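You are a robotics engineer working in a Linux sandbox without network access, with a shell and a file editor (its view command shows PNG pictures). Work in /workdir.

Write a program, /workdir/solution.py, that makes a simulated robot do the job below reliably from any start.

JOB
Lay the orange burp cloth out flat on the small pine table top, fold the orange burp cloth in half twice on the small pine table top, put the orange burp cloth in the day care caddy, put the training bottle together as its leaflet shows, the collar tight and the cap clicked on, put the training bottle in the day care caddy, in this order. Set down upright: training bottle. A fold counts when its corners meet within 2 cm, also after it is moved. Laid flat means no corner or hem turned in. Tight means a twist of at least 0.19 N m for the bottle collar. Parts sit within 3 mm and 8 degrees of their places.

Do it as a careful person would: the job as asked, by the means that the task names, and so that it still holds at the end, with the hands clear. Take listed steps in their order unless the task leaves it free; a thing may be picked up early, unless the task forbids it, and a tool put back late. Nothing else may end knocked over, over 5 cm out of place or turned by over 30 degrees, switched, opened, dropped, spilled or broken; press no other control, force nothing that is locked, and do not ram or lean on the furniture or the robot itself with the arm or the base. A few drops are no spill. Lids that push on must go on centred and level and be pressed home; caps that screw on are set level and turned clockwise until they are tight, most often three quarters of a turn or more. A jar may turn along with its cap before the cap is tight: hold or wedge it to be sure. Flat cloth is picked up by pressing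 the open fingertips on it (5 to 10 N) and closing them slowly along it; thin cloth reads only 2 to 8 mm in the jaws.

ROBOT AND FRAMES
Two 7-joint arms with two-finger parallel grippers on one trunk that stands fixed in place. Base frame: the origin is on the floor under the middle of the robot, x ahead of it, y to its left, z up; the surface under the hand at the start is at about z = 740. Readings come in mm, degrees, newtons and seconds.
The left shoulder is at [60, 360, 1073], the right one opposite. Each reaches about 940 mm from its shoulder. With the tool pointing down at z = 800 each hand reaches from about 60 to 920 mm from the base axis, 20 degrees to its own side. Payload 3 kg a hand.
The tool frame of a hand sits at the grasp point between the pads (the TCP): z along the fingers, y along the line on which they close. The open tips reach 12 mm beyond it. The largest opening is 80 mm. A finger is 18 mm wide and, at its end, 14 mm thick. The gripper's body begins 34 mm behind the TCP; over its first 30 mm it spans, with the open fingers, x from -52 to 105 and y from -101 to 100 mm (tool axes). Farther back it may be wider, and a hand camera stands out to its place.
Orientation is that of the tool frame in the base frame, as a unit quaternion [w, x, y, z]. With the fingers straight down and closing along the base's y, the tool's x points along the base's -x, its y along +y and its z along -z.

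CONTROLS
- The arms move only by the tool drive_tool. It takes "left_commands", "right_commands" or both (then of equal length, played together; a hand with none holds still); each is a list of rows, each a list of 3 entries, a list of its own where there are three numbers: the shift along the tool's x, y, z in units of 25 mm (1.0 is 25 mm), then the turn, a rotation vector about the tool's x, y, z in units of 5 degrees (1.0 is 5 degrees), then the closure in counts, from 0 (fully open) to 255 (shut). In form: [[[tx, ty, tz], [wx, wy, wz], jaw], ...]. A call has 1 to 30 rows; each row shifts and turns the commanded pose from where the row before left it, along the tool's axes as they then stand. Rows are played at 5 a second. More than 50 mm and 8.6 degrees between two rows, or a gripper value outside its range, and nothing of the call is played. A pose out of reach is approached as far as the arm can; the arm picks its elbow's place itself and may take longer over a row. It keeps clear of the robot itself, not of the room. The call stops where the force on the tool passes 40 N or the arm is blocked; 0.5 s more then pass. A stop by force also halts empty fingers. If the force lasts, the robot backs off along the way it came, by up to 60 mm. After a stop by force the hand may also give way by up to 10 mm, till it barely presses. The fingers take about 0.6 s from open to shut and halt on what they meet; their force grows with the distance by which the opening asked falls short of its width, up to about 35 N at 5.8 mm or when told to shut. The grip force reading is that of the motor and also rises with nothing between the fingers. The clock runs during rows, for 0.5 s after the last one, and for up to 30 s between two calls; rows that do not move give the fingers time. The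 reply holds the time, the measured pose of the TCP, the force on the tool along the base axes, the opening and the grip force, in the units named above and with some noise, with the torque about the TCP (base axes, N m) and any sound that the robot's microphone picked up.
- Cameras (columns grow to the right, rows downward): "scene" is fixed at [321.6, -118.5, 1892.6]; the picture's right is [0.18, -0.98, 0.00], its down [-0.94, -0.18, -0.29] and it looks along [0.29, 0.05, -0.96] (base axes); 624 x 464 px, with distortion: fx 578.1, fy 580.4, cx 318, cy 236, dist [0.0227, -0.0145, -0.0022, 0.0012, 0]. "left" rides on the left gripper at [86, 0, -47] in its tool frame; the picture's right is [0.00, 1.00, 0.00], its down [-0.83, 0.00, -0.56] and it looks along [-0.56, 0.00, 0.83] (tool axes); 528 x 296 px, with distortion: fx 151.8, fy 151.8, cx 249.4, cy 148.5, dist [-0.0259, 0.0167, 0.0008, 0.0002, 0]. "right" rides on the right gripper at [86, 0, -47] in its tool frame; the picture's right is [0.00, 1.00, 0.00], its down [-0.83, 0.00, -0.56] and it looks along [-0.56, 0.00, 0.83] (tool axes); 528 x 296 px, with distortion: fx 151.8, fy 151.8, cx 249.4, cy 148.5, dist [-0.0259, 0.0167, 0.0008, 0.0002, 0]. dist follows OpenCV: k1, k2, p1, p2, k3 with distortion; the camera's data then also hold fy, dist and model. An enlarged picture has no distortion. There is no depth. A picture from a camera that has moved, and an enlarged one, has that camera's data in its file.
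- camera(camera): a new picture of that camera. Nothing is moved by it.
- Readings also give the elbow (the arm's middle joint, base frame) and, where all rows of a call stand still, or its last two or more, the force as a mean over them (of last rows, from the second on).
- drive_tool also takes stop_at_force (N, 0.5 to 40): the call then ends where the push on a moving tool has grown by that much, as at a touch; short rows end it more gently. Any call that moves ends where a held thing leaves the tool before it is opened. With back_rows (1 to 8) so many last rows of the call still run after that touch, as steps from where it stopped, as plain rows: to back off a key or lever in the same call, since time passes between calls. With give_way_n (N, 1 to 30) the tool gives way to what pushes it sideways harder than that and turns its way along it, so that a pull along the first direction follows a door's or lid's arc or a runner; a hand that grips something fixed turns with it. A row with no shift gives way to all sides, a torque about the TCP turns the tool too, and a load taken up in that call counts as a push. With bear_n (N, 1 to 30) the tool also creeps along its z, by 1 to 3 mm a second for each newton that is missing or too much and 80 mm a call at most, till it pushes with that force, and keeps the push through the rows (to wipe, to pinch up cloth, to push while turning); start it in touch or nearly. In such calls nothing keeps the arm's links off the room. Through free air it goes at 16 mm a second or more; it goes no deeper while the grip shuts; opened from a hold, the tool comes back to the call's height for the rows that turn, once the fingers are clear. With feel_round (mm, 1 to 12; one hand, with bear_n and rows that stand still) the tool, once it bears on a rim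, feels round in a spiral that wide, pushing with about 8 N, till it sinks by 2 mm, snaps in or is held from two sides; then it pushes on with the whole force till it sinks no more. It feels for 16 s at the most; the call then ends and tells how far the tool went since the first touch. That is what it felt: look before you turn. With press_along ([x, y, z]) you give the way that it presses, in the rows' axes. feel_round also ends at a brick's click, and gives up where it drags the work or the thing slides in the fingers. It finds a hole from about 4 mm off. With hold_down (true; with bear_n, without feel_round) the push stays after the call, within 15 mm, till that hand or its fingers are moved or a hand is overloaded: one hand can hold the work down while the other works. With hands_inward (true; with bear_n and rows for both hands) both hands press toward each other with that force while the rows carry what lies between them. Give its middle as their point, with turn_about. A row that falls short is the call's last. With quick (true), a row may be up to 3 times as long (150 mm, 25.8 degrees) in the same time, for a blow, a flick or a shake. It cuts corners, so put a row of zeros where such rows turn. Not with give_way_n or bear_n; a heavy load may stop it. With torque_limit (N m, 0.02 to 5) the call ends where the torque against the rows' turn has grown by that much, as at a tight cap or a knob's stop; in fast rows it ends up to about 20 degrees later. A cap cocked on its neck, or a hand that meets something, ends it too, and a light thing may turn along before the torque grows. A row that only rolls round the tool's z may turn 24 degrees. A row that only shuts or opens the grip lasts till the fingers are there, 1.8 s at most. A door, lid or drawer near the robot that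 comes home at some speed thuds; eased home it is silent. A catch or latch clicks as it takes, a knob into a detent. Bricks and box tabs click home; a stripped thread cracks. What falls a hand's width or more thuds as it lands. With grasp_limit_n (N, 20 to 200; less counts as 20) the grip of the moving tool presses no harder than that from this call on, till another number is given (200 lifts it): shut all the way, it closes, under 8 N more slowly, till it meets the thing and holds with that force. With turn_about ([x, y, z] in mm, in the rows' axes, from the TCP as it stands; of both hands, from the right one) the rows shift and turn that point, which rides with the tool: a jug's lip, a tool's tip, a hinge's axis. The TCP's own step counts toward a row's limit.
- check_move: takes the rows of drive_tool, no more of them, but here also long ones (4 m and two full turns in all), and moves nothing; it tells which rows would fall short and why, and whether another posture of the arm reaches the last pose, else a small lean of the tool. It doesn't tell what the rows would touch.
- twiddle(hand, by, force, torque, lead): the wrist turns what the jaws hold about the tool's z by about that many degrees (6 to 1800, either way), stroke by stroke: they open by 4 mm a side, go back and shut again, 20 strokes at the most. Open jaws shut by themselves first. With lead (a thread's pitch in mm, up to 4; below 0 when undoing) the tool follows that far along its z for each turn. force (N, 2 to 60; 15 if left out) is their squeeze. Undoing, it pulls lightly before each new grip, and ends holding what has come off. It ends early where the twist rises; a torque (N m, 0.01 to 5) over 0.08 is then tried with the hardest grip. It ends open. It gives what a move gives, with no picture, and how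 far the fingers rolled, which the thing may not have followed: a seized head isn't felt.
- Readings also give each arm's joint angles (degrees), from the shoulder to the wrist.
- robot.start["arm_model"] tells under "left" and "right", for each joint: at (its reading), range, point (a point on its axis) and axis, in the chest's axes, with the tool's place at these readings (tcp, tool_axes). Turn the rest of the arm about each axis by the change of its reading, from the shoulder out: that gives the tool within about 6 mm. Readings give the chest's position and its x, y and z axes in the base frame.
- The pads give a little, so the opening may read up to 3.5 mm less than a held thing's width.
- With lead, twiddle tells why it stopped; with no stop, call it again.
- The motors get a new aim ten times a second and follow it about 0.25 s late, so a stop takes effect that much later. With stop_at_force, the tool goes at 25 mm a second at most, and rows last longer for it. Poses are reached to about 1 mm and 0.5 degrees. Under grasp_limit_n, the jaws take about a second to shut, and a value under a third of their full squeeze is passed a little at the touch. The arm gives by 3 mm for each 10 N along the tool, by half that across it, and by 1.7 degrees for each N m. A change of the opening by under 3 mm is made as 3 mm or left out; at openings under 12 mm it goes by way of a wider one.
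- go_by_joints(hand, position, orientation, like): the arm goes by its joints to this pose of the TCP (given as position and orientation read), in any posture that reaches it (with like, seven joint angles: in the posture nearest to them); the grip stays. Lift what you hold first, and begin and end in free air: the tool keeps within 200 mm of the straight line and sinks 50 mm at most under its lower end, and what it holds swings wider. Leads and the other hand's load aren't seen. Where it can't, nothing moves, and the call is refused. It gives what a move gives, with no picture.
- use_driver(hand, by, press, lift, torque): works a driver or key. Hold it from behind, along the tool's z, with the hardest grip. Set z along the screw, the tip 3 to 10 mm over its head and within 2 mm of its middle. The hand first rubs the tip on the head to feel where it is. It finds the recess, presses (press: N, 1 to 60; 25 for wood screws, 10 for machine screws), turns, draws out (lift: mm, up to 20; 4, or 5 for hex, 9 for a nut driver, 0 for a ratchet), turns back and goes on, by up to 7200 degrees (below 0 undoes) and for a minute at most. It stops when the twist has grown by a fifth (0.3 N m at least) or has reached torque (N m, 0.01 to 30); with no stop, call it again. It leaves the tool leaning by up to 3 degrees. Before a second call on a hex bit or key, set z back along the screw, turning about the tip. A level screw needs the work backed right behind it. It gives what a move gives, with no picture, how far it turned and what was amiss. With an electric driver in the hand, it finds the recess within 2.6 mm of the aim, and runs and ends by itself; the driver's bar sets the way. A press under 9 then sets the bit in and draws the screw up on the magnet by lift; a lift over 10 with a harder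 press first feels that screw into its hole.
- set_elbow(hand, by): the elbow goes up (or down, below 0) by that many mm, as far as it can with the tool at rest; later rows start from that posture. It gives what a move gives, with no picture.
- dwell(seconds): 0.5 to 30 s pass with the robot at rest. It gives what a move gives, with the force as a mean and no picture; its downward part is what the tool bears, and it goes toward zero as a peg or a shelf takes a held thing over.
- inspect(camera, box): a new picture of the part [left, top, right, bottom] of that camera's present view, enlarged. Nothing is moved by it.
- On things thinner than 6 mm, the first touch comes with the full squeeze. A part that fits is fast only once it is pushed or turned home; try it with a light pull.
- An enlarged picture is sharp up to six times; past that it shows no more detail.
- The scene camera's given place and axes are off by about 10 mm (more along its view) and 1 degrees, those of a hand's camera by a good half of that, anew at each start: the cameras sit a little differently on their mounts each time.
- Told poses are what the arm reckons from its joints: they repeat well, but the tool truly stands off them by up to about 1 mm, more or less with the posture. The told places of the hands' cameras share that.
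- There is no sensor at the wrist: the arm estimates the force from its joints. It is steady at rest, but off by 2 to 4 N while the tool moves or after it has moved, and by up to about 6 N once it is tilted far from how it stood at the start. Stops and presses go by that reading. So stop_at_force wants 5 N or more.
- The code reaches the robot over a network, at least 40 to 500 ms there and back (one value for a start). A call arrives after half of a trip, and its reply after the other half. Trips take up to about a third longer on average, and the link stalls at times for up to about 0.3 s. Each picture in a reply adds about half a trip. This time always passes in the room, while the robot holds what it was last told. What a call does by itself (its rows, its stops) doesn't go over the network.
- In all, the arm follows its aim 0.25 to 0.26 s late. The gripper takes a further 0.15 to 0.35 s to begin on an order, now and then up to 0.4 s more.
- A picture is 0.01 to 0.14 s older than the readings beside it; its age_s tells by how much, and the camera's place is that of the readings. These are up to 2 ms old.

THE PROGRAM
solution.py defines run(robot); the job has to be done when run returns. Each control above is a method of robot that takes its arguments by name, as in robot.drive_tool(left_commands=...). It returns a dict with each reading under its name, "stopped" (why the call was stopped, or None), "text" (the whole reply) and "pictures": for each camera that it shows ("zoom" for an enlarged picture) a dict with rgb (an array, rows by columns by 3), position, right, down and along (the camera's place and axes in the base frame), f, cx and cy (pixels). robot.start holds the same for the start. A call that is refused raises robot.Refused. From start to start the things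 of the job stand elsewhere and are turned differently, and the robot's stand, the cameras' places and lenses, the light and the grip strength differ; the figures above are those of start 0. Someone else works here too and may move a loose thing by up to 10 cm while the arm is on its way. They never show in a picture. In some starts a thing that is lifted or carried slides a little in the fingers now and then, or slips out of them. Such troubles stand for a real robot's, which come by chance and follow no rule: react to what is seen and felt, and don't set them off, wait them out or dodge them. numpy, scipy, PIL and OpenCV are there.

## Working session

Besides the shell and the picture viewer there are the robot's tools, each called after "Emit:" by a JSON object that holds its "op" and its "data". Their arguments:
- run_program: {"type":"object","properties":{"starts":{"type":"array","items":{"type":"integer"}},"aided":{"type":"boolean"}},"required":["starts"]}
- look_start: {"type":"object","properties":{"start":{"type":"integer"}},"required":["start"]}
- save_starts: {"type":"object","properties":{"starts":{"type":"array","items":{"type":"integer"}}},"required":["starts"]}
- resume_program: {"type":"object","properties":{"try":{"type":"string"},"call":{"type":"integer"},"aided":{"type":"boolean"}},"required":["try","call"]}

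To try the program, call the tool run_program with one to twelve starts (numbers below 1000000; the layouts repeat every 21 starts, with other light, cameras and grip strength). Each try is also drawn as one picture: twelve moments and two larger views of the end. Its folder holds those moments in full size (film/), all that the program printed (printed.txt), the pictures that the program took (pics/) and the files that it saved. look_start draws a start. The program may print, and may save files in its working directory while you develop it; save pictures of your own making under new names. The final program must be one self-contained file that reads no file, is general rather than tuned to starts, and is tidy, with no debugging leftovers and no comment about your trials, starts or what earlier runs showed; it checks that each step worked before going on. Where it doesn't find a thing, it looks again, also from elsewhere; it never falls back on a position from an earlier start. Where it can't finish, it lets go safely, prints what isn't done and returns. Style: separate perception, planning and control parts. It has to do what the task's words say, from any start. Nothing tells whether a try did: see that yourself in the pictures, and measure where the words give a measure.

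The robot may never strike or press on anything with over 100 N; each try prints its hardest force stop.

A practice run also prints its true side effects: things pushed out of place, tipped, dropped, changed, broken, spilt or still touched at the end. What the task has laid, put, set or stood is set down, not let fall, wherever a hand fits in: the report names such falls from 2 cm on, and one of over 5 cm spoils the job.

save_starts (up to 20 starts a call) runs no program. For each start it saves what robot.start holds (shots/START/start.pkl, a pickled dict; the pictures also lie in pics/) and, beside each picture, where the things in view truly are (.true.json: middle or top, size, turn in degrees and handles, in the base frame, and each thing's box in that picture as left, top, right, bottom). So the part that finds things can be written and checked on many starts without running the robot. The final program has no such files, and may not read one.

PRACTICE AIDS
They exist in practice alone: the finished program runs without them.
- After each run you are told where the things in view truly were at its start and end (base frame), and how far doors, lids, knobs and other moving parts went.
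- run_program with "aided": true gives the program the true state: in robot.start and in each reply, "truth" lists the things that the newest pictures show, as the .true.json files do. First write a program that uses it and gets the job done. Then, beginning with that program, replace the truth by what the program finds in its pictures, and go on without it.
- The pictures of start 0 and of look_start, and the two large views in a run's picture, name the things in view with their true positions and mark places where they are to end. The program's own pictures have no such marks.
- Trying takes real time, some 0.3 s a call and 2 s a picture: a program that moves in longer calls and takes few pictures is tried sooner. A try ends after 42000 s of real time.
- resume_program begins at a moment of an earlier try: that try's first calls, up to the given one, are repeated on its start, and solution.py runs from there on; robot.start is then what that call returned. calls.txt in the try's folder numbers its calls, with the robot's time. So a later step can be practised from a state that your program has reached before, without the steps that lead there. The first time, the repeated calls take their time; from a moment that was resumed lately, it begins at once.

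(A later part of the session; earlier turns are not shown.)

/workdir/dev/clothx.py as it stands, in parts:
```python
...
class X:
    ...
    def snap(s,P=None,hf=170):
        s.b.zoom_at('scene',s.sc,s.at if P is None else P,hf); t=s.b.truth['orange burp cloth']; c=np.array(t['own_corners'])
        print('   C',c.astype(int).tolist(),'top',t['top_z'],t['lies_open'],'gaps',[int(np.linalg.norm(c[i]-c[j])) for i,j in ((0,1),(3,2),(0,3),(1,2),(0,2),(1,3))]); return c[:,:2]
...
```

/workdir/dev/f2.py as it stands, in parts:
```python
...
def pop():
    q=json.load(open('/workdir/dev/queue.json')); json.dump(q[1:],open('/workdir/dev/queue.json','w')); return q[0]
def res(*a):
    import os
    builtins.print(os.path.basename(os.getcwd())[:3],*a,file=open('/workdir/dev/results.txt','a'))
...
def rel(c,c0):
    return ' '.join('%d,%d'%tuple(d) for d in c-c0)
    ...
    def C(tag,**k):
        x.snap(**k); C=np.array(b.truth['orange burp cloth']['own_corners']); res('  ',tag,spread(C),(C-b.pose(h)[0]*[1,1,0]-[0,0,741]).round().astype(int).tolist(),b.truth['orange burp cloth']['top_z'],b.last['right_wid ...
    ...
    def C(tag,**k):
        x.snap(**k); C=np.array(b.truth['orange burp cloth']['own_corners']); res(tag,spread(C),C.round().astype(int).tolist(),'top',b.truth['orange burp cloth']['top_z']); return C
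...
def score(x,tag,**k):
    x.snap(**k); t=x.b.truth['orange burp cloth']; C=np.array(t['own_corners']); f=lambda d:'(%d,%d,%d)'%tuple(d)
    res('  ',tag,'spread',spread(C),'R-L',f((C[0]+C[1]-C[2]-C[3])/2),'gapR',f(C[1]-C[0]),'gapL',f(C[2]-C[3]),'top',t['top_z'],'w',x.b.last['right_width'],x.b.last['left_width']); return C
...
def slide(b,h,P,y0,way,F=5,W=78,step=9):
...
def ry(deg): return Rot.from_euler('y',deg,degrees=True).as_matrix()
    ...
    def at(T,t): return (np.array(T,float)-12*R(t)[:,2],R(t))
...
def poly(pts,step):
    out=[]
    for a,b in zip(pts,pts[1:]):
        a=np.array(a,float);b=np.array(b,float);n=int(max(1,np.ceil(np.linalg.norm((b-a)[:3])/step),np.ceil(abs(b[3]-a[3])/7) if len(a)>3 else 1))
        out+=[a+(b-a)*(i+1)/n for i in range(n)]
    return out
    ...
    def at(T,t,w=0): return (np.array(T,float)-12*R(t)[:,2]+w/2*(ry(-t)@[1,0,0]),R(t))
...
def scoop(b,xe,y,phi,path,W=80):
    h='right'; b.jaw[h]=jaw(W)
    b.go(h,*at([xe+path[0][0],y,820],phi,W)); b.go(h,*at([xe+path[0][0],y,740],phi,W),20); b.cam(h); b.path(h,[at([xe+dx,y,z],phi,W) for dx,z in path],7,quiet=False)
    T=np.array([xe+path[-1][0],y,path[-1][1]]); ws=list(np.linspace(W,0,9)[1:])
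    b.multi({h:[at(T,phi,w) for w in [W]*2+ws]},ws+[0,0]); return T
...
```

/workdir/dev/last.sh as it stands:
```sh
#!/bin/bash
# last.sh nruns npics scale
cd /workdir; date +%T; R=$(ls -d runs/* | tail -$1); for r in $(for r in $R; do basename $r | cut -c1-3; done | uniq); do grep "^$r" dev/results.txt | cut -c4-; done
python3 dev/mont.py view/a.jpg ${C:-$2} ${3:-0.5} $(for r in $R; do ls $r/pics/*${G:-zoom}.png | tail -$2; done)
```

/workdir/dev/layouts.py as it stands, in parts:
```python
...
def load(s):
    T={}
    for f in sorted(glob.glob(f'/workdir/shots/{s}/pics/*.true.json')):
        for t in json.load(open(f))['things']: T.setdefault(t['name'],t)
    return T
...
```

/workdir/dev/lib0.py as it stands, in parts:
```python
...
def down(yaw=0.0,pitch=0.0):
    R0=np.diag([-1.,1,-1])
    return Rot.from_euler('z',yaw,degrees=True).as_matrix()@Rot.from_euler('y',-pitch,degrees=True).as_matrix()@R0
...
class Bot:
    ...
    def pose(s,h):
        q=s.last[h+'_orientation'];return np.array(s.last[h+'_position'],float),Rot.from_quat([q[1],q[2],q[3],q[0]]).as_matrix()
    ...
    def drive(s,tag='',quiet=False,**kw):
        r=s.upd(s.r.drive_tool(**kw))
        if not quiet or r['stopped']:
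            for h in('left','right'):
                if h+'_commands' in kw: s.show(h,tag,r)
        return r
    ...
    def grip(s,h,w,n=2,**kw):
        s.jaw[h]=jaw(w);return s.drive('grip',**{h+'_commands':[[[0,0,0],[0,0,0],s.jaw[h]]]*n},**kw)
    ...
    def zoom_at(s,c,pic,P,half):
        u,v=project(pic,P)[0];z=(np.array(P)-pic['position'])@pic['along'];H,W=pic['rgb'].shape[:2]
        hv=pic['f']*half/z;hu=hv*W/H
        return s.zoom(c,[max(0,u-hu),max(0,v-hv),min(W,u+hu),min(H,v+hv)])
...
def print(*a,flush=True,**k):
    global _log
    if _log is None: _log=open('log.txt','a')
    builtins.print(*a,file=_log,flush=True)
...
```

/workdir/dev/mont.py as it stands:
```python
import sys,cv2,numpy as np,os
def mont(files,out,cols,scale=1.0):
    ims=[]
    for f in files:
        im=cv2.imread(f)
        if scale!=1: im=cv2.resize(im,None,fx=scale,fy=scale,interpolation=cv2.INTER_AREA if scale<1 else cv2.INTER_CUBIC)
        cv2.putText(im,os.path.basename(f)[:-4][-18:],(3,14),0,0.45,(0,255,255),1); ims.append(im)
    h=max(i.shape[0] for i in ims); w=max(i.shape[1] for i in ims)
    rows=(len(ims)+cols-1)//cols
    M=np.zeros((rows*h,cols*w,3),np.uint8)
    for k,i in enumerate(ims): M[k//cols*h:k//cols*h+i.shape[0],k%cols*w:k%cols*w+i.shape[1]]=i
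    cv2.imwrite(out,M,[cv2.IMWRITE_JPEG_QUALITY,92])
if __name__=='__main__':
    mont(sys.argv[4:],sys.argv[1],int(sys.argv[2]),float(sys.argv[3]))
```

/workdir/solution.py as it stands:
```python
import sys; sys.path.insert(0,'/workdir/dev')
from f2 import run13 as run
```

```bash
cd /workdir; cat >> dev/f2.py <<'EOF'
def run14(robot):
    o=dict(over=26,du=52,phi=25,gap=30,drag=15,zr=758,op=44,fw=40,path=[(-44,724),(-28,716),(-9,711),(-6,735),(-3,744),(3,745)]); o.update(e:=pop()); res(e)
    x=X(robot,at=(560,-60,760)); b=x.b; h='right'; c=x.snap(); b.jaw={'left':255,'right':jaw(50)}; xe=405; phi=o['phi']
    K=np.array(b.truth['orange burp cloth']['corners'])[:,:2]; P=K.mean(0); hem=c[:,0].mean()-P[0]
    b.go(h,[*P,900],down(0))
    slide(b,h,P,0,[([P[0]-60,-100],90),([xe+150,-100],180),([xe-o['over']+hem,-100],180)],step=8)
    b.go(h,[xe+60,-200,960],down(90)); c=score(x,'turned',P=[xe+80,-100,750],hf=100)[:,:2]; res('  overhang',xe-c[:,0],np.array(b.truth['orange burp cloth']['own_corners'])[:,2])
    y0=c[:,1].mean()-o['du']
    T=scoop(b,xe,y0,phi,o['path']); score(x,'grip',P=T,hf=70)
    def go(p): b.multi({h:[at(q[:3],q[3]) for q in poly(p,16)]})
    go([[*T,phi],[*(T+[10,0,50]),10],[*(T+[60,0,120]),0],[*(T+[130,0,175]),0],[*(T+[150,0,250]),0]]); score(x,'hang',P=T+[150,0,170],hf=130)
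    y=-395+(68-o['du']); far=786; L=186-(o['over']+3); x0=far-o['gap']; xf=x0-L-o['drag']
    b.go(h,[x0,y,1010],None,25); score(x,'over',P=[x0,y,900],hf=130); b.go(h,[x0,y,744+L+12+8],None,16)
    for X_,z in ((x0-25,744+L-15),(xf+20,790),(xf,o['zr'])): b.go(h,[X_,y,z+12],None,12)
    b.cam('right'); b.grip(h,o['op'],n=1,quiet=True); b.rel(h,[-o['fw'],0,0],7); b.rel(h,[0,0,150],30); b.cam('right'); b.go(h,[500,-100,1100]); C=score(x,'caddy',P=[640,y,770],hf=120); res('  ',C.round().astype(int).tolist(),b.truth['orange burp cloth']['corners'],b.truth['orange burp cloth']['lies_open'])
EOF
sed -i 's/run13/run14/' solution.py; echo '[{},{},{}]' > dev/queue.json; grep -n inspect runs/070_start15/calls.txt | tail -4; grep -n inspect runs/071_start15/calls.txt | tail -4
```

```text
106:106 160.7 s inspect
113:113 170.3 s inspect
127:127 199.5 s inspect
139:139 225.1 s inspect
106:106 161.8 s inspect
113:113 170.5 s inspect
127:127 199.5 s inspect
139:139 224.8 s inspect
```

Emit:
{"op": "resume_program", "data": {"try": "069_start15", "call": 113, "aided": true}}

```text
start 15: the program ran to its end; ended at 235 s after 36 calls; force stops 0; side effects: none; picture: runs/072_start15/film.png
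truly, at the start (base frame, mm): orange burp cloth middle [606.0, -102.0, 751.0], its own corners [[505.0, -196.0, 741.0], [737.0, -275.0, 746.0], [709.0, -6.0, 741.0], [475.0, 71.0, 742.0]], 59% lying open; small pine table top top [760.0, -82.0, 740.0], turned 90.0 degrees; day caddy top [620.0, -395.0, 744.0], turned -90.0 degrees; training bottle middle [621.0, 231.0, 789.0], turned 8.0 degrees; name band middle [774.0, 111.0, 749.0], turned 20.0 degrees; handle ring middle [487.0, 285.0, 757.0], turned -90.0 degrees; air vent middle [473.0, 146.0, 751.0], turned 128.0 degrees; bottle nipple middle [608.0, 148.0, 758.0], turned 151.0 degrees; bottle collar middle [636.0, 323.0, 752.0], turned -114.0 degrees; travel cap middle [807.0, 231.0, 761.0], turned -62.0 degrees; day care caddy middle [620.0, -395.0, 770.0], turned -90.0 degrees; lemon bar middle [550.0, 483.0, 754.0], turned -89.0 degrees; chocolate chip blondie middle [660.0, 483.0, 754.0], turned -93.0 degrees; small baking sheet middle [605.0, 520.0, 746.0], turned -90.0 degrees; fudge brownie middle [550.0, 558.0, 754.0], turned -87.0 degrees; raspberry bar middle [660.0, 558.0, 754.0], turned -91.0 degrees
truly, at the end (base frame, mm): orange burp cloth middle [632.0, -391.0, 747.0], its own corners [[546.0, -326.0, 745.0], [544.0, -329.0, 745.0], [542.0, -333.0, 748.0], [539.0, -324.0, 748.0]], 26% lying open; small pine table top top [760.0, -82.0, 740.0], turned 90.0 degrees; training bottle middle [621.0, 231.0, 789.0], turned 8.0 degrees; name band middle [776.0, 112.0, 749.0], turned 19.0 degrees; handle ring middle [487.0, 285.0, 757.0], turned -90.0 degrees; air vent middle [473.0, 146.0, 751.0], turned 128.0 degrees; bottle nipple middle [608.0, 148.0, 758.0], turned 151.0 degrees; bottle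 collar middle [636.0, 323.0, 752.0], turned -114.0 degrees; travel cap middle [807.0, 231.0, 761.0], turned -62.0 degrees
```

```bash
cd /workdir; cat dev/queue.json; echo; bash dev/last.sh 1 5 0.5
```

```text
[{}, {}]
22:58:29
 {}
    turned spread 11 R-L (8,0,1) gapR (-2,-3,-3) gapL (4,-9,1) top 757.0 w 77.6 14.0
   overhang [19. 21. 26. 30.] [738. 735. 736. 735.]
    grip spread 25 R-L (-10,2,-20) gapR (-1,-3,1) gapL (6,-8,-2) top 783.0 w 3.1 14.0
    hang spread 22 R-L (-15,4,-12) gapR (-2,-4,4) gapL (-1,-6,-5) top 1025.0 w 3.1 14.0
    over spread 21 R-L (-14,4,-12) gapR (-4,-4,3) gapL (-2,-6,-4) top 1031.0 w 3.1 14.0
    caddy spread 9 R-L (4,1,-3) gapR (-2,-3,0) gapL (3,-9,0) top 760.0 w 44.2 14.0
    [[546, -326, 745], [544, -329, 745], [542, -333, 748], [539, -324, 748]] [[539.0, -324.0, 748.0], [535.0, -462.0, 746.0], [720.0, -463.0, 759.0], [726.0, -322.0, 757.0]] 0.26
```

View /workdir/view/a.jpg

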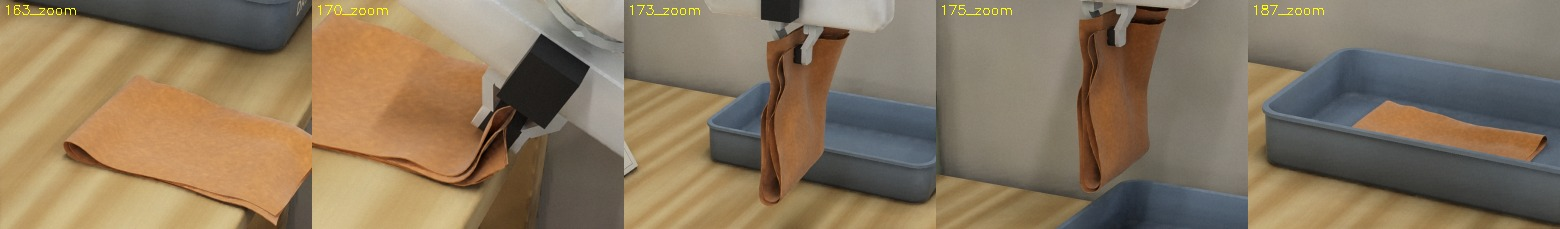

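Emit:
{"op": "resume_program", "data": {"try": "070_start15", "call": 113, "aided": true}}

```text
start 15: the program ran to its end; ended at 236 s after 36 calls; force stops 0; side effects: none; picture: runs/073_start15/film.png
truly, at the start (base frame, mm): orange burp cloth middle [606.0, -102.0, 751.0], its own corners [[505.0, -196.0, 741.0], [737.0, -275.0, 746.0], [709.0, -6.0, 741.0], [475.0, 71.0, 742.0]], 59% lying open; small pine table top top [760.0, -82.0, 740.0], turned 90.0 degrees; day caddy top [620.0, -395.0, 744.0], turned -90.0 degrees; training bottle middle [621.0, 231.0, 789.0], turned 8.0 degrees; name band middle [774.0, 111.0, 749.0], turned 20.0 degrees; handle ring middle [487.0, 285.0, 757.0], turned -90.0 degrees; air vent middle [473.0, 146.0, 751.0], turned 128.0 degrees; bottle nipple middle [608.0, 148.0, 758.0], turned 151.0 degrees; bottle collar middle [636.0, 323.0, 752.0], turned -114.0 degrees; travel cap middle [807.0, 231.0, 761.0], turned -62.0 degrees; day care caddy middle [620.0, -395.0, 770.0], turned -90.0 degrees; lemon bar middle [550.0, 483.0, 754.0], turned -89.0 degrees; chocolate chip blondie middle [660.0, 483.0, 754.0], turned -93.0 degrees; small baking sheet middle [605.0, 520.0, 746.0], turned -90.0 degrees; fudge brownie middle [550.0, 558.0, 754.0], turned -87.0 degrees; raspberry bar middle [660.0, 558.0, 754.0], turned -91.0 degrees
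truly, at the end (base frame, mm): orange burp cloth middle [625.0, -393.0, 746.0], its own corners [[532.0, -329.0, 746.0], [531.0, -329.0, 745.0], [540.0, -335.0, 748.0], [538.0, -327.0, 748.0]], 27% lying open; small pine table top top [760.0, -82.0, 740.0], turned 90.0 degrees; training bottle middle [621.0, 231.0, 789.0], turned 8.0 degrees; name band middle [776.0, 112.0, 749.0], turned 19.0 degrees; handle ring middle [487.0, 285.0, 757.0], turned -90.0 degrees; air vent middle [473.0, 146.0, 751.0], turned 128.0 degrees; bottle nipple middle [608.0, 148.0, 758.0], turned 151.0 degrees; bottle collar middle [636.0, 323.0, 752.0], turned -114.0 degrees; travel cap middle [807.0, 231.0, 761.0], turned -62.0 degrees
```

Emit:
{"op": "resume_program", "data": {"try": "071_start15", "call": 113, "aided": true}}

```text
start 15: the program ran to its end; ended at 238 s after 36 calls; force stops 0; side effects: none; picture: runs/074_start15/film.png
truly, at the start (base frame, mm): orange burp cloth middle [606.0, -102.0, 751.0], its own corners [[505.0, -196.0, 741.0], [737.0, -275.0, 746.0], [709.0, -6.0, 741.0], [475.0, 71.0, 742.0]], 59% lying open; small pine table top top [760.0, -82.0, 740.0], turned 90.0 degrees; day caddy top [620.0, -395.0, 744.0], turned -90.0 degrees; training bottle middle [621.0, 231.0, 789.0], turned 8.0 degrees; name band middle [774.0, 111.0, 749.0], turned 20.0 degrees; handle ring middle [487.0, 285.0, 757.0], turned -90.0 degrees; air vent middle [473.0, 146.0, 751.0], turned 128.0 degrees; bottle nipple middle [608.0, 148.0, 758.0], turned 151.0 degrees; bottle collar middle [636.0, 323.0, 752.0], turned -114.0 degrees; travel cap middle [807.0, 231.0, 761.0], turned -62.0 degrees; day care caddy middle [620.0, -395.0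, 770.0], turned -90.0 degrees; lemon bar middle [550.0, 483.0, 754.0], turned -89.0 degrees; chocolate chip blondie middle [660.0, 483.0, 754.0], turned -93.0 degrees; small baking sheet middle [605.0, 520.0, 746.0], turned -90.0 degrees; fudge brownie middle [550.0, 558.0, 754.0], turned -87.0 degrees; raspberry bar middle [660.0, 558.0, 754.0], turned -91.0 degrees
truly, at the end (base frame, mm): orange burp cloth middle [618.0, -394.0, 748.0], its own corners [[541.0, -328.0, 748.0], [543.0, -333.0, 745.0], [524.0, -338.0, 747.0], [520.0, -333.0, 745.0]], 28% lying open; small pine table top top [760.0, -82.0, 740.0], turned 90.0 degrees; training bottle middle [621.0, 231.0, 789.0], turned 8.0 degrees; name band middle [776.0, 112.0, 749.0], turned 19.0 degrees; handle ring middle [487.0, 285.0, 757.0], turned -90.0 degrees; air vent middle [473.0, 146.0, 751.0], turned 128.0 degrees; bottle nipple middle [608.0, 148.0, 758.0], turned 151.0 degrees; bottle collar middle [636.0, 323.0, 752.0], turned -114.0 degrees; travel cap middle [807.0, 231.0, 761.0], turned -62.0 degrees
```

```bash
cd /workdir; bash dev/last.sh 2 5 0.5
```

```text
23:09:43
 {}
    turned spread 13 R-L (-4,2,-9) gapR (0,-2,-1) gapL (4,-9,0) top 754.0 w 77.6 14.0
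   overhang [25. 25. 19. 23.] [733. 732. 742. 742.]
    grip spread 21 R-L (-12,1,-6) gapR (-10,-3,-10) gapL (2,-7,-1) top 784.0 w 3.1 14.0
    hang spread 23 R-L (-13,2,1) gapR (-19,-2,-2) gapL (-1,-7,-2) top 1028.0 w 2.8 14.0
    over spread 24 R-L (-14,2,1) gapR (-19,-2,-2) gapL (-1,-7,-2) top 1034.0 w 2.8 14.0
    caddy spread 11 R-L (-7,2,-2) gapR (-1,0,-1) gapL (2,-8,0) top 758.0 w 44.2 14.0
    [[532, -329, 746], [531, -329, 745], [540, -335, 748], [538, -327, 748]] [[531.0, -329.0, 745.0], [536.0, -466.0, 747.0], [722.0, -462.0, 752.0], [719.0, -323.0, 745.0]] 0.27
 {}
    turned spread 16 R-L (9,0,5) gapR (-2,-2,-3) gapL (5,-7,5) top 758.0 w 77.8 14.0
   overhang [18. 20. 26. 31.] [736. 733. 732. 727.]
    grip spread 18 R-L (8,0,7) gapR (-8,-1,-10) gapL (-6,-6,7) top 784.0 w 3.6 14.0
    hang spread 21 R-L (12,-1,3) gapR (-13,1,-8) gapL (-3,-5,9) top 1030.0 w 3.6 14.0
    over spread 22 R-L (12,-1,3) gapR (-14,1,-8) gapL (-2,-5,9) top 1032.0 w 3.6 14.0
    caddy spread 23 R-L (20,5,0) gapR (2,-5,-3) gapL (4,-5,2) top 762.0 w 43.7 14.0
    [[541, -328, 748], [543, -333, 745], [524, -338, 747], [520, -333, 745]] [[520.0, -333.0, 745.0], [511.0, -453.0, 745.0], [712.0, -466.0, 750.0], [710.0, -327.0, 745.0]] 0.28
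```

View /workdir/view/a.jpg

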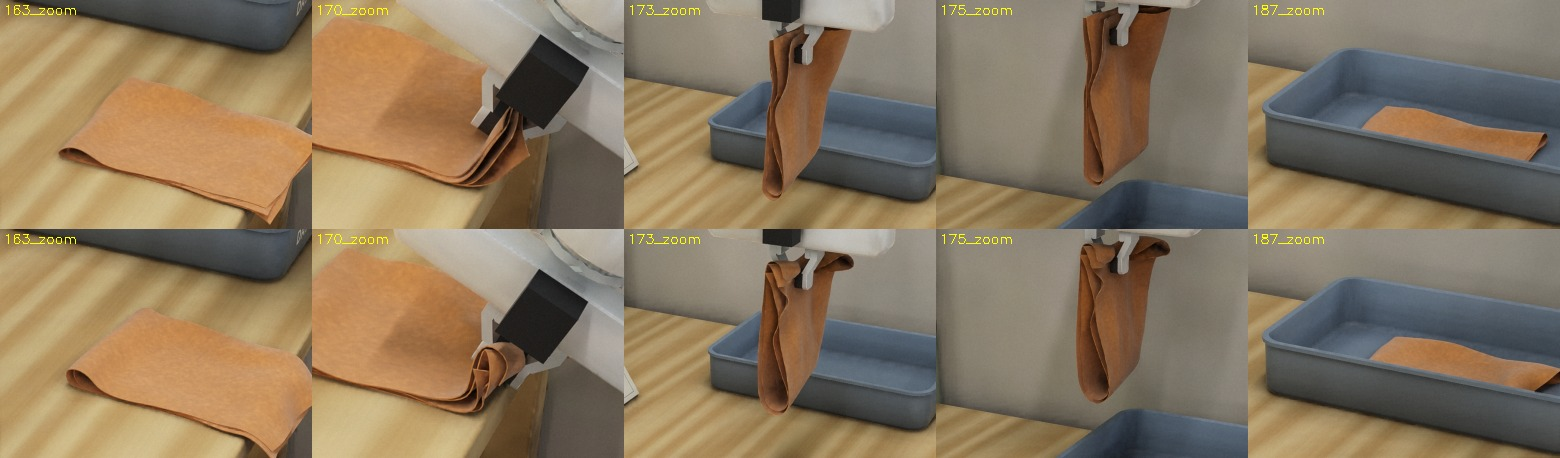

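```bash
cd /workdir; tail -2 runs/072_start15/calls.txt; python3 - <<'EOF'
import json,glob
d=json.load(open('shots/1/pics/000_scene.true.json')) if glob.glob('shots/1/pics/000_scene.true.json') else json.load(open(glob.glob('shots/1/pics/*scene*.true.json')[0]))
for t in (d if isinstance(d,list) else d.get('things',d)): print({k:v for k,v in t.items() if k not in('box','corners')})
EOF
cat > dev/asm.py <<'EOF'
from f2 import *
NAMES=dict(bottle='training bottle',band='name band',ring='handle ring',vent='air vent',nipple='bottle nipple',collar='bottle collar',cap='travel cap')
def tr(b,n):
    t=b.truth[NAMES[n]]; return np.array(t.get('middle',t.get('centre'))),t
def state(b,*ns):
    b.cam('right'); B=tr(b,'bottle')[0]
    res('   ',*['%s %s %s'%(n,(tr(b,n)[0]-B*[1,1,0]*(n!='bottle')).round(1).tolist(),{k:v for k,v in tr(b,n)[1].items() if k not in('name','middle','centre','box','corners','size','handles')}) for n in ns])
def side(b,S,z=820,hf=75):
    pic=b.cam('right'); b.zoom_at('right',pic,[*S,z],hf)
def pick(b,n,z,yaw,w=0,W=80,centre=True):
    h='left'; P=tr(b,n)[0][:2]; b.jaw[h]=jaw(W)
    b.go(h,[*P,940],down(yaw+90*centre)); b.go(h,[*P,z+45],None); b.go(h,[*P,z],None,15)
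    if centre:
        b.grip(h,w,n=3,grasp_limit_n=20); b.grip(h,W,n=1,quiet=True); b.go(h,None,down(yaw),turn=8)
    b.grip(h,w,n=3,grasp_limit_n=20); res(n,'w',b.last['left_width'],b.last['left_grasp_force']); b.rel(h,[0,0,20],10); b.go(h,[*P,940])
def lower(b,S,z,yaw,F=6,n=12):
    h='left'; b.go(h,[*S,945],down(yaw)); b.go(h,[*S,z+35],None,25); b.go(h,[*S,z+8],None,6)
    r=b.drive('seat',**{h+'_commands':[[[0,0,1/25],[0,0,0],b.jaw[h]]]*n},stop_at_force=F); res('  seat',b.pose(h)[0],r['left_force'],r['stopped'])
def run(robot):
    b=Bot(robot); h='left'; b.jaw={'left':255,'right':0}; S=np.array([580,-40.])
    b.go('right',[560,-290,930],ry(0)@down(90)); b.cam('scene'); b.go(h,[600,250,1000],down(-45)); b.cam(h)
    pick(b,'bottle',826,-90); b.go(h,[*S,900]); b.go(h,[*S,834],None,15); b.go(h,[*S,826],None,3); b.grip(h,80,n=1); b.rel(h,[0,0,100]); state(b,'bottle')
    pick(b,'band',763,-90,centre=False); b.go(h,[*S,945]); b.go(h,[*S,870],None,20); b.go(h,[*S,815],None,6); lower2=b.drive('seat',**{h+'_commands':[[[0,0,1/25],[0,0,0],b.jaw[h]]]*10},stop_at_force=6); side(b,S,790)
    b.grip(h,80,n=1); b.rel(h,[0,0,100]); state(b,'bottle','band')
    yaw=tr(b,'ring')[1].get('turn',tr(b,'ring')[1].get('turn_deg',-90))
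    pick(b,'ring',753,-90,centre=False); lower(b,S,830.7,-90); side(b,S); b.grip(h,80,n=1); b.rel(h,[0,0,100]); state(b,'bottle','ring')
    pick(b,'vent',767.5,-90,W=50); lower(b,S,855.6,-90); side(b,S); b.grip(h,40,n=1); b.rel(h,[0,0,80]); state(b,'bottle','vent'); side(b,S)
EOF
echo "import sys; sys.path.insert(0,'/workdir/dev')
from asm import run" > solution.py; ls runs | head -14; ls runs/00[5-9]*/pics | head -60
```

```text
148 235.2 s drive_tool
149 235.3 s inspect
{'name': 'orange burp cloth', 'centre': [664.0, -87.0, 751.0], 'top_z': 776.0, 'own_corners': [[559.0, -175.0, 741.0], [785.0, -267.0, 745.0], [772.0, 3.0, 741.0], [542.0, 93.0, 742.0]], 'lies_open': 0.6}
{'name': 'small pine table top', 'top': [760.0, -82.0, 740.0], 'size': [925.0, 710.0], 'yaw': 90.0}
{'name': 'day caddy', 'top': [620.0, -395.0, 744.0], 'size': [202.0, 332.0], 'yaw': -90.0}
{'name': 'training bottle', 'centre': [644.0, 123.0, 789.0], 'size': [64.0, 64.0, 98.0], 'yaw': -90.0, 'tilt': 0, 'foot_top_z': [740.0, 838.0]}
{'name': 'name band', 'centre': [821.0, 211.0, 749.0], 'size': [65.0, 65.0, 18.0], 'yaw': -139.0, 'tilt': 0, 'foot_top_z': [740.0, 758.0]}
{'name': 'handle ring', 'centre': [440.0, 296.0, 757.0], 'size': [115.0, 60.0, 34.0], 'yaw': -94.0, 'tilt': 0, 'foot_top_z': [740.0, 774.0]}
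{'name': 'air vent', 'centre': [556.0, 187.0, 751.0], 'size': [41.0, 41.0, 22.0], 'yaw': -126.0, 'tilt': 0, 'foot_top_z': [740.0, 762.0]}
{'name': 'bottle nipple', 'centre': [464.0, 176.0, 758.0], 'size': [41.0, 41.0, 37.0], 'yaw': -54.0, 'tilt': 0, 'foot_top_z': [740.0, 777.0]}
{'name': 'bottle collar', 'centre': [561.0, 299.0, 752.0], 'size': [54.0, 54.0, 24.0], 'yaw': -146.0, 'tilt': 0, 'foot_top_z': [740.0, 764.0]}
{'name': 'travel cap', 'centre': [712.0, 297.0, 761.0], 'size': [53.0, 53.0, 43.0], 'yaw': -85.0, 'tilt': 0, 'foot_top_z': [740.0, 783.0]}
{'name': 'day care caddy', 'centre': [620.0, -395.0, 770.0], 'size': [210.0, 340.0, 60.0], 'yaw': -90.0, 'tilt': 0, 'foot_top_z': [740.0, 800.0]}
{'name': 'chocolate chip blondie', 'centre': [660.0, 483.0, 754.0], 'size': [42.0, 64.0, 20.0], 'yaw': -93.0, 'tilt': 0, 'foot_top_z': [744.0, 764.0]}
{'name': 'lemon bar', 'centre': [550.0, 483.0, 754.0], 'size': [42.0, 64.0, 20.0], 'yaw': -89.0, 'tilt': 0, 'foot_top_z': [744.0, 764.0]}
{'name': 'bottle leaflet', 'centre': [953.0, -76.0, 873.0], 'size': [420.0, 193.0, 265.0], 'yaw': -96.0, 'tilt': 0, 'foot_top_z': [740.0, 1005.0]}
{'name': 'small baking sheet', 'centre': [605.0, 520.0, 746.0], 'size': [170.0, 250.0, 12.0], 'yaw': -90.0, 'tilt': 0, 'foot_top_z': [740.0, 752.0]}
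{'name': 'raspberry bar', 'centre': [660.0, 558.0, 754.0], 'size': [42.0, 64.0, 20.0], 'yaw': -91.0, 'tilt': 0, 'foot_top_z': [744.0, 764.0]}
003_start0
004_start19
005_start19
006_start19
007_start19
008_start19
009_start19
010_start19
011_start19
012_start19
013_start15
014_start15
015_start8
016_start8
runs/005_start19/pics:
000_left.json
000_left.png
000_right.json
000_right.png
000_scene.json
000_scene.png
006_left.json
006_left.png
011_zoom.json
011_zoom.png
013_zoom.json
013_zoom.png
017_zoom.json
017_zoom.png
023_left.json
023_left.png
028_zoom.json
028_zoom.png
031_zoom.json
031_zoom.png
034_zoom.json
034_zoom.png
040_left.json
040_left.png
045_zoom.json
045_zoom.png
047_zoom.json
047_zoom.png
051_zoom.json
051_zoom.png
057_left.json
057_left.png
061_zoom.json
061_zoom.png
064_zoom.json
064_zoom.png
068_zoom.json
068_zoom.png
074_left.json
074_left.png
079_zoom.json
079_zoom.png
081_zoom.json
081_zoom.png

runs/006_start19/pics:
044_scene.json
044_scene.png
050_left.json
050_left.png
054_zoom.json
054_zoom.png
056_zoom.json
056_zoom.png
059_zoom.json
059_zoom.png
066_left.json
066_left.png
069_zoom.json
```

```bash
cd /workdir; sed -i "s/S=np.array(\[580,-40.\])/S=np.array([455,0.])/; s/b.go('right',\[560,-290,930\],ry(0)@down(90))/b.go('right',[455,-250,900],rx(12)@down(90))/" dev/asm.py; sed -i "/^    yaw=tr(b,'ring')/d" dev/asm.py; python3 - <<'EOF'
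import json,glob
d=json.load(open(glob.glob('/workdir/shots/4/pics/*scene*.true.json')[0]))
for t in d: print(t['name'],t.get('centre'),t.get('yaw'),t.get('own_corners'))
EOF
```

```text
Traceback (most recent call last):
  File "<stdin>", line 3, in <module>
TypeError: string indices must be integers, not 'str'
```

```bash
cd /workdir; cat dev/layouts.py; python3 - <<'EOF'
import json,glob
d=json.load(open(glob.glob('/workdir/shots/4/pics/*scene*.true.json')[0]))
for t in d['things']: print(t['name'],t.get('centre'),t.get('yaw'),t.get('own_corners'))
EOF
```

```text
import json,glob,numpy as np
def load(s):
    T={}
    for f in sorted(glob.glob(f'/workdir/shots/{s}/pics/*.true.json')):
        for t in json.load(open(f))['things']: T.setdefault(t['name'],t)
    return T
if __name__=='__main__':
  for s in range(21):
    T=load(s); c=np.array(T['small pine table top']['top'][:2])
    cl=np.array(T['orange burp cloth']['own_corners'])[:,:2]
    P=' '.join(f"{n.split()[-1][:4]}({T[n]['centre'][0]-c[0]:.0f},{T[n]['centre'][1]-c[1]:.0f})" for n in ['training bottle','name band','handle ring','air vent','bottle nipple','bottle collar','travel cap','bottle leaflet'] if n in T)
    print(s,c.astype(int),'c0',(cl[0]-c).astype(int),'c2',(cl[2]-c).astype(int),'r0=%d'%np.hypot(*(cl[0]+[17,22]-[60,-360])),P, T.get('bottle leaflet',{}).get('yaw'))
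orange burp cloth [623.0, -40.0, 751.0] None [[555.0, -160.0, 741.0], [800.0, -166.0, 746.0], [693.0, 82.0, 741.0], [446.0, 86.0, 742.0]]
small pine table top None 90.0 None
day caddy None -90.0 None
training bottle [842.0, 304.0, 789.0] -81.0 None
name band [763.0, 166.0, 749.0] 35.0 None
handle ring [642.0, 328.0, 757.0] -68.0 None
air vent [482.0, 307.0, 751.0] 101.0 None
bottle nipple [440.0, 165.0, 758.0] -83.0 None
bottle collar [658.0, 170.0, 752.0] 126.0 None
travel cap [746.0, 332.0, 761.0] -84.0 None
day care caddy [620.0, -345.0, 770.0] -90.0 None
lemon bar [550.0, 533.0, 754.0] -89.0 None
```

```bash
cd /workdir; sed -i "s/S=np.array(\[455,0.\])/S=np.array([450,-90.])/; s/\[455,-250,900\]/[450,-370,890]/; s/pick(b,'ring',753,-90,centre=False); lower(b,S,830.7,-90)/pick(b,'ring',753,-68,centre=False); lower(b,S,830.7,-90)/" dev/asm.py
cat >> dev/asm.py <<'EOF'
    pick(b,'nipple',757,-90,w=27,W=55); b.cam(h); b.go(h,[*S,945]); b.go(h,[*S,880],None,25); b.go(h,[*S,858.5],None,4,quiet=False); side(b,S,850,50); b.grip(h,50,n=1); b.rel(h,[0,0,80]); state(b,'bottle','nipple'); side(b,S,850,50)
    pick(b,'collar',762,-90); b.go(h,[*S,945]); b.go(h,[*S,905],None,20); b.go(h,[*S,858],None,5); side(b,S,850,50)
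    b.multi({h:[(None,None)]*4},bear_n=8,quiet=False); side(b,S,850,50); state(b,'bottle','ring','vent','nipple','collar')
EOF
echo ok
```

```text
ok
```

Emit:
{"op": "run_program", "data": {"starts": [4], "aided": true}}

```text
start 4: the program ran to its end; ended at 157 s after 107 calls; force stops 0; side effects: tb collar is still touched; picture: runs/075_start4/film.png
truly, at the start (base frame, mm): orange burp cloth middle [623.0, -40.0, 751.0], its own corners [[555.0, -160.0, 741.0], [800.0, -166.0, 746.0], [693.0, 82.0, 741.0], [446.0, 86.0, 742.0]], 61% lying open; small pine table top top [760.0, -32.0, 740.0], turned 90.0 degrees; day caddy top [620.0, -345.0, 744.0], turned -90.0 degrees; training bottle middle [842.0, 304.0, 789.0], turned -81.0 degrees; name band middle [763.0, 166.0, 749.0], turned 35.0 degrees; handle ring middle [642.0, 328.0, 757.0], turned -68.0 degrees; air vent middle [482.0, 307.0, 751.0], turned 101.0 degrees; bottle nipple middle [440.0, 165.0, 758.0], turned -83.0 degrees; bottle collar middle [658.0, 170.0, 752.0], turned 126.0 degrees; travel cap middle [746.0, 332.0, 761.0], turned -84.0 degrees; day care caddy middle [620.0, -345.0, 770.0], turned -90.0 degrees; lemon bar middle [550.0, 533.0, 754.0], turned -89.0 degrees
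truly, at the end (base frame, mm): orange burp cloth middle [623.0, -40.0, 751.0], its own corners [[555.0, -160.0, 741.0], [800.0, -166.0, 746.0], [693.0, 82.0, 741.0], [446.0, 86.0, 740.0]], 61% lying open; small pine table top top [760.0, -32.0, 740.0], turned 90.0 degrees; day caddy top [620.0, -345.0, 744.0], turned -90.0 degrees; training bottle middle [450.0, -90.0, 789.0], turned -75.0 degrees; name band middle [451.0, -91.0, 754.0], turned 35.0 degrees; handle ring middle [451.0, -91.0, 835.0], turned -96.0 degrees; air vent middle [462.0, 92.0, 752.0], turned 105.0 degrees; bottle nipple middle [450.0, -90.0, 856.0], turned -82.0 degrees; bottle collar middle [450.0, -90.0, 842.0], turned 126.0 degrees; travel cap middle [746.0, 332.0, 761.0], turned -84.0 degrees; day care caddy middle [620.0, -345.0, 770.0], turned -90.0 degrees
```

```bash
cd /workdir; C=4 bash dev/last.sh 1 8 0.7; tail -5 runs/075*/log.txt; tail -3 runs/075*/calls.txt
```

```text
23:15:14
 bottle w 41.6 17.1
     bottle [450.0, -90.0, 789.0] {'yaw': -75.0, 'tilt': 0, 'foot_top_z': [740.0, 838.0]}
 band w 63.8 16.3
     bottle [450.0, -90.0, 789.0] {'yaw': -75.0, 'tilt': 0, 'foot_top_z': [740.0, 838.0]} band [1.0, -1.0, 754.0] {'yaw': 35.0, 'tilt': 0, 'foot_top_z': [745.0, 763.0]}
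 ring w 59.1 18.3
   seat [450.6 -90.4 831.1] [-0.2, 0.9, -0.5] stopped in row 12 (left hand): the force on the tool changed by as much as was asked; the commanded pose now lies on the row's line, as far along as the tool got
     bottle [450.0, -90.0, 789.0] {'yaw': -75.0, 'tilt': 0, 'foot_top_z': [740.0, 838.0]} ring [1.0, 0.0, 835.0] {'yaw': -96.0, 'tilt': 0, 'foot_top_z': [818.0, 852.0]}
 vent w 21.7 17.1
   seat [449.7 -90.  852.1] [0.8, -0.9, 0.8] None
     bottle [450.0, -90.0, 789.0] {'yaw': -75.0, 'tilt': 0, 'foot_top_z': [740.0, 838.0]} vent [12.0, 182.0, 752.0] {'yaw': 105.0, 'tilt': 3, 'foot_top_z': [740.0, 764.0]}
 nipple w 26.4 1.0
     bottle [450.0, -90.0, 789.0] {'yaw': -75.0, 'tilt': 0, 'foot_top_z': [740.0, 838.0]} nipple [0.0, 0.0, 856.0] {'yaw': -82.0, 'tilt': 0, 'foot_top_z': [838.0, 875.0]}
 collar w 52.6 17.1
     bottle [450.0, -90.0, 789.0] {'yaw': -75.0, 'tilt': 0, 'foot_top_z': [740.0, 838.0]} ring [1.0, -1.0, 835.0] {'yaw': -96.0, 'tilt': 0, 'foot_top_z': [818.0, 852.0]} vent [12.0, 182.0, 752.0] {'yaw': 105.0, 'tilt': 3, 'foot_top_z': [740.0, 764.0]} nipple [0.0, 0.0, 856.0] {'yaw': -82.0, 'tilt': 0, 'foot_top_z': [838.0, 875.0]} collar [0.0, 0.0, 842.0] {'yaw': 126.0, 'tilt': 0, 'foot_top_z': [830.0, 854.0]}
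[128.5/132] go left [449.7, -90.1, 859.0] F=[0.6, -0.1, 1.1] w=26.4 g=0.5 
[129.9/135] grip left [449.5, -90.2, 859.1] F=[0.4, 0.0, 1.2] w=50.5 g=0.1 
[139.9/144] grip left [658.3, 169.8, 762.0] F=[1.7, 0.2, 0.1] w=52.6 g=16.9 
[146.7/150] grip left [657.9, 169.7, 762.2] F=[0.9, 0.7, -0.3] w=52.6 g=17.1 
[156.7/165] multi left [450.1, -90.7, 852.1] F=[-0.4, 2.2, 9.4] w=52.6 g=16.8 
105 156.8 s camera
106 156.9 s inspect
107 157.0 s camera
```

View /workdir/view/a.jpg

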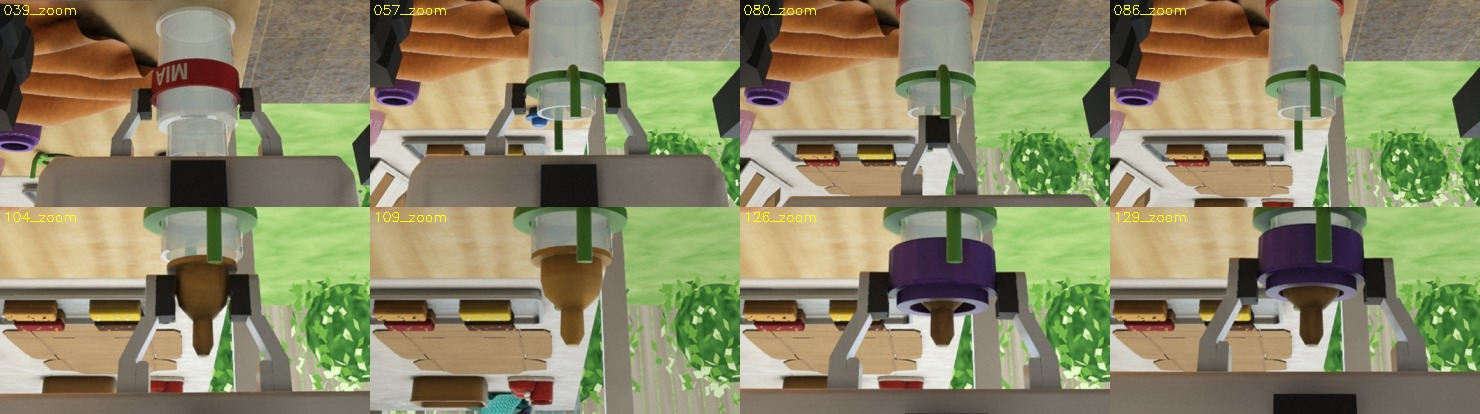

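```bash
cd /workdir; cat >> dev/asm.py <<'EOF'
def yaws(b):
    b.cam('right'); return [(n,tr(b,n)[1]['yaw'],tr(b,n)[1]['foot_top_z'][0],tr(b,n)[1]['tilt']) for n in ('bottle','collar','ring')]
def run2(robot):
    o=dict(F=25,lim=0.3,g=40,deg=10); o.update(e:=pop()); res(e)
    b=Bot(robot); h='left'; b.jaw={'left':255,'right':0}; S=np.array([450,-90.])
    b.grip(h,62,n=1,quiet=True); b.go(h,[*S,852.5],None); b.go(h,[*S,852.5],down(55)); b.grip(h,0,n=2,grasp_limit_n=o['g']); done=0
    for k in range(3):
        b.multi({h:[(None,None)]*5},bear_n=o['F'],quiet=False)
        for i in range(5):
            r=b.drive('turn',left_commands=[[[0,0,0],[0,0,o['deg']/5],255]]*int(60/o['deg']),bear_n=o['F'],torque_limit=o['lim'])
            res('  ',k,i,r['left_position'],r['left_force'],r['left_ft_torque'],yaws(b),(r['stopped'] or '')[:90])
            if r['stopped']: done+=1
            if done>1: break
        if done>1: break
        b.grip(h,62,n=1,quiet=True); b.go(h,[*S,852],down(55)); b.grip(h,0,n=2)
    r=robot.dwell(seconds=1); res(r['left_ft_torque'],r['left_force'])
    b.grip(h,62,n=1,quiet=True); b.rel(h,[0,0,90]); state(b,'bottle','collar','nipple'); side(b,S,850,50)
    pick(b,'cap',772,-90); b.go(h,[*S,960]); b.go(h,[*S,915],None,20); b.go(h,[*S,885],None,5); side(b,S,860,50)
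    for F in (5,10,15,22,30):
        r=b.multi({h:[(None,None)]*5},bear_n=F,quiet=False); res('  cap',F,r['left_position'],r['left_force'],[l for l in r['text'].split('\n') if 'sound' in l or 'click' in l],[k for k in r if not k.startswith(('left','right'))])
    side(b,S,860,50); b.grip(h,66,n=1,quiet=True); b.rel(h,[0,0,90]); state(b,'bottle','collar','cap'); side(b,S,850,70)
EOF
sed -i 's/import run$/import run2 as run/' solution.py; echo '[{}]' > dev/queue.json
```

```text
(no output)
```

Emit:
{"op": "resume_program", "data": {"try": "075_start4", "call": 107, "aided": true}}

```text
start 4: the program ran to its end; ended at 250 s after 79 calls; force stops 0; side effects: none; picture: runs/076_start4/film.png
truly, at the start (base frame, mm): orange burp cloth middle [623.0, -40.0, 751.0], its own corners [[555.0, -160.0, 741.0], [800.0, -166.0, 746.0], [693.0, 82.0, 741.0], [446.0, 86.0, 742.0]], 61% lying open; small pine table top top [760.0, -32.0, 740.0], turned 90.0 degrees; day caddy top [620.0, -345.0, 744.0], turned -90.0 degrees; training bottle middle [842.0, 304.0, 789.0], turned -81.0 degrees; name band middle [763.0, 166.0, 749.0], turned 35.0 degrees; handle ring middle [642.0, 328.0, 757.0], turned -68.0 degrees; air vent middle [482.0, 307.0, 751.0], turned 101.0 degrees; bottle nipple middle [440.0, 165.0, 758.0], turned -83.0 degrees; bottle collar middle [658.0, 170.0, 752.0], turned 126.0 degrees; travel cap middle [746.0, 332.0, 761.0], turned -84.0 degrees; day care caddy middle [620.0, -345.0, 770.0], turned -90.0 degrees; lemon bar middle [550.0, 533.0, 754.0], turned -89.0 degrees
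truly, at the end (base frame, mm): orange burp cloth middle [623.0, -40.0, 751.0], its own corners [[555.0, -160.0, 741.0], [800.0, -166.0, 746.0], [693.0, 82.0, 741.0], [446.0, 86.0, 740.0]], 61% lying open; small pine table top top [760.0, -32.0, 740.0], turned 90.0 degrees; day caddy top [620.0, -345.0, 744.0], turned -90.0 degrees; training bottle middle [452.0, -99.0, 789.0], turned -77.0 degrees; name band middle [451.0, -99.0, 754.0], turned 32.0 degrees; handle ring middle [452.0, -99.0, 835.0], turned -98.0 degrees; air vent middle [462.0, 92.0, 752.0], turned 105.0 degrees; bottle nipple middle [451.0, -99.0, 856.0], turned -83.0 degrees; bottle collar middle [452.0, -99.0, 840.0], turned -173.0 degrees; travel cap middle [746.0, 332.0, 761.0], turned -84.0 degrees; day care caddy middle [620.0, -345.0, 770.0], turned -90.0 degrees
```

```bash
cd /workdir; C=4 bash dev/last.sh 1 4 0.7; tail -5 runs/076*/log.txt
```

```text
23:23:00
 {}
    0 0 [450.6, -90.7, 847.6] [-3.1, 3.7, 24.8] [0.08, 0.11, 0.03] [('bottle', -75.0, 740.0, 0), ('collar', 66.0, 829.0, 0), ('ring', -96.0, 818.0, 0)] 
    0 1 [450.8, -91.6, 847.1] [-0.7, 4.3, 25.0] [-0.13, 0.33, 0.01] [('bottle', -76.0, 740.0, 0), ('collar', 6.0, 829.0, 0), ('ring', -96.0, 817.0, 0)] 
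    0 2 [450.6, -91.6, 846.6] [-0.3, 1.6, 26.3] [0.13, 0.65, -0.05] [('bottle', -76.0, 740.0, 0), ('collar', -54.0, 828.0, 0), ('ring', -96.0, 818.0, 0)] 
    0 3 [450.9, -91.7, 846.1] [0.2, 2.9, 22.7] [0.07, 0.19, 0.05] [('bottle', -76.0, 740.0, 0), ('collar', -114.0, 828.0, 0), ('ring', -97.0, 818.0, 0)] 
    0 4 [451.5, -92.2, 845.5] [0.8, 3.3, 23.8] [-0.05, 0.23, -0.05] [('bottle', -77.0, 740.0, 0), ('collar', -173.0, 827.0, 0), ('ring', -97.0, 818.0, 0)] 
    1 0 [450.4, -93.2, 840.5] [-0.2, 4.7, 23.9] [-0.18, 0.25, 0.02] [('bottle', -77.0, 740.0, 0), ('collar', -173.0, 827.0, 0), ('ring', -97.0, 817.0, 0)] 
    1 1 [450.5, -93.3, 840.5] [0.3, 4.2, 22.7] [-0.26, 0.24, 0.04] [('bottle', -77.0, 740.0, 0), ('collar', -173.0, 827.0, 0), ('ring', -97.0, 817.0, 0)] 
    1 2 [450.4, -93.7, 840.4] [0.6, 3.3, 23.1] [-0.22, 0.25, 0.03] [('bottle', -77.0, 740.0, 0), ('collar', -173.0, 827.0, 0), ('ring', -97.0, 817.0, 0)] 
    1 3 [450.4, -93.9, 840.4] [0.5, 3.0, 22.9] [-0.24, 0.24, 0.03] [('bottle', -77.0, 740.0, 0), ('collar', -173.0, 827.0, 0), ('ring', -97.0, 817.0, 0)] 
    1 4 [450.4, -94.0, 840.4] [0.7, 2.7, 23.0] [-0.25, 0.24, 0.04] [('bottle', -77.0, 740.0, 0), ('collar', -173.0, 827.0, 0), ('ring', -97.0, 817.0, 0)] 
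    2 0 [450.1, -95.5, 840.4] [1.6, 4.6, 23.1] [0.03, 0.52, -0.04] [('bottle', -77.0, 740.0, 0), ('collar', -173.0, 827.0, 0), ('ring', -98.0, 817.0, 0)] 
    2 1 [450.3, -95.8, 840.5] [0.9, 4.6, 23.6] [-0.03, 0.49, 0.0] [('bottle', -77.0, 740.0, 0), ('collar', -173.0, 827.0, 0), ('ring', -98.0, 817.0, 0)] 
    2 2 [450.3, -96.1, 840.5] [1.0, 4.9, 23.5] [-0.09, 0.5, 0.0] [('bottle', -77.0, 740.0, 0), ('collar', -173.0, 827.0, 0), ('ring', -98.0, 817.0, 0)] 
    2 3 [450.3, -96.3, 840.5] [0.6, 4.2, 22.8] [-0.05, 0.41, 0.03] [('bottle', -77.0, 740.0, 0), ('collar', -173.0, 827.0, 0), ('ring', -98.0, 817.0, 0)] 
    2 4 [450.2, -96.4, 840.4] [0.7, 4.5, 24.9] [-0.03, 0.6, -0.01] [('bottle', -77.0, 740.0, 0), ('collar', -173.0, 827.0, 0), ('ring', -98.0, 817.0, 0)] 
 [-0.16, 0.05, -0.04] [0.8, 0.9, 2.4]
     bottle [450.0, -98.0, 789.0] {'yaw': -77.0, 'tilt': 0, 'foot_top_z': [740.0, 838.0]} collar [0.0, 0.0, 840.0] {'yaw': -173.0, 'tilt': 0, 'foot_top_z': [828.0, 852.0]} nipple [0.0, 1.0, 856.0] {'yaw': -83.0, 'tilt': 0, 'foot_top_z': [838.0, 875.0]}
 cap w 0.0 16.3
   cap 5 [450.5, -90.3, 887.1] [-0.4, 1.0, 4.3] [] ['stopped', 'text', 'time', 'chest position', 'chest axes', 'truth', 'pictures']
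   cap 10 [450.2, -90.3, 887.0] [1.7, 0.9, 7.3] [] ['stopped', 'text', 'time', 'chest position', 'chest axes', 'truth', 'pictures']
   cap 15 [451.0, -91.0, 887.0] [-0.5, 1.9, 14.3] [] ['stopped', 'text', 'time', 'chest position', 'chest axes', 'truth', 'pictures']
   cap 22 [451.2, -91.0, 886.8] [-1.7, 1.6, 21.3] [] ['stopped', 'text', 'time', 'chest position', 'chest axes', 'truth', 'pictures']
   cap 30 [451.5, -91.6, 886.6] [-1.8, 3.1, 30.2] [] ['stopped', 'text', 'time', 'chest position', 'chest axes', 'truth', 'pictures']
     bottle [452.0, -99.0, 789.0] {'yaw': -77.0, 'tilt': 0, 'foot_top_z': [740.0, 838.0]} collar [0.0, 0.0, 840.0] {'yaw': -173.0, 'tilt': 0, 'foot_top_z': [828.0, 852.0]} cap [294.0, 431.0, 761.0] {'yaw': -84.0, 'tilt': 0, 'foot_top_z': [740.0, 783.0]}
[239.7/182] multi left [450.5, -90.3, 887.1] F=[-0.4, 1.0, 4.3] w=0.0 g=16.3 
[241.3/189] multi left [450.2, -90.3, 887.0] F=[1.7, 0.9, 7.3] w=0.0 g=15.9 
[242.9/196] multi left [451.0, -91.0, 887.0] F=[-0.5, 1.9, 14.3] w=0.0 g=16.1 
[244.4/201] multi left [451.2, -91.0, 886.8] F=[-1.7, 1.6, 21.3] w=0.0 g=15.6 
[246.0/207] multi left [451.5, -91.6, 886.6] F=[-1.8, 3.1, 30.2] w=0.0 g=16.0 
```

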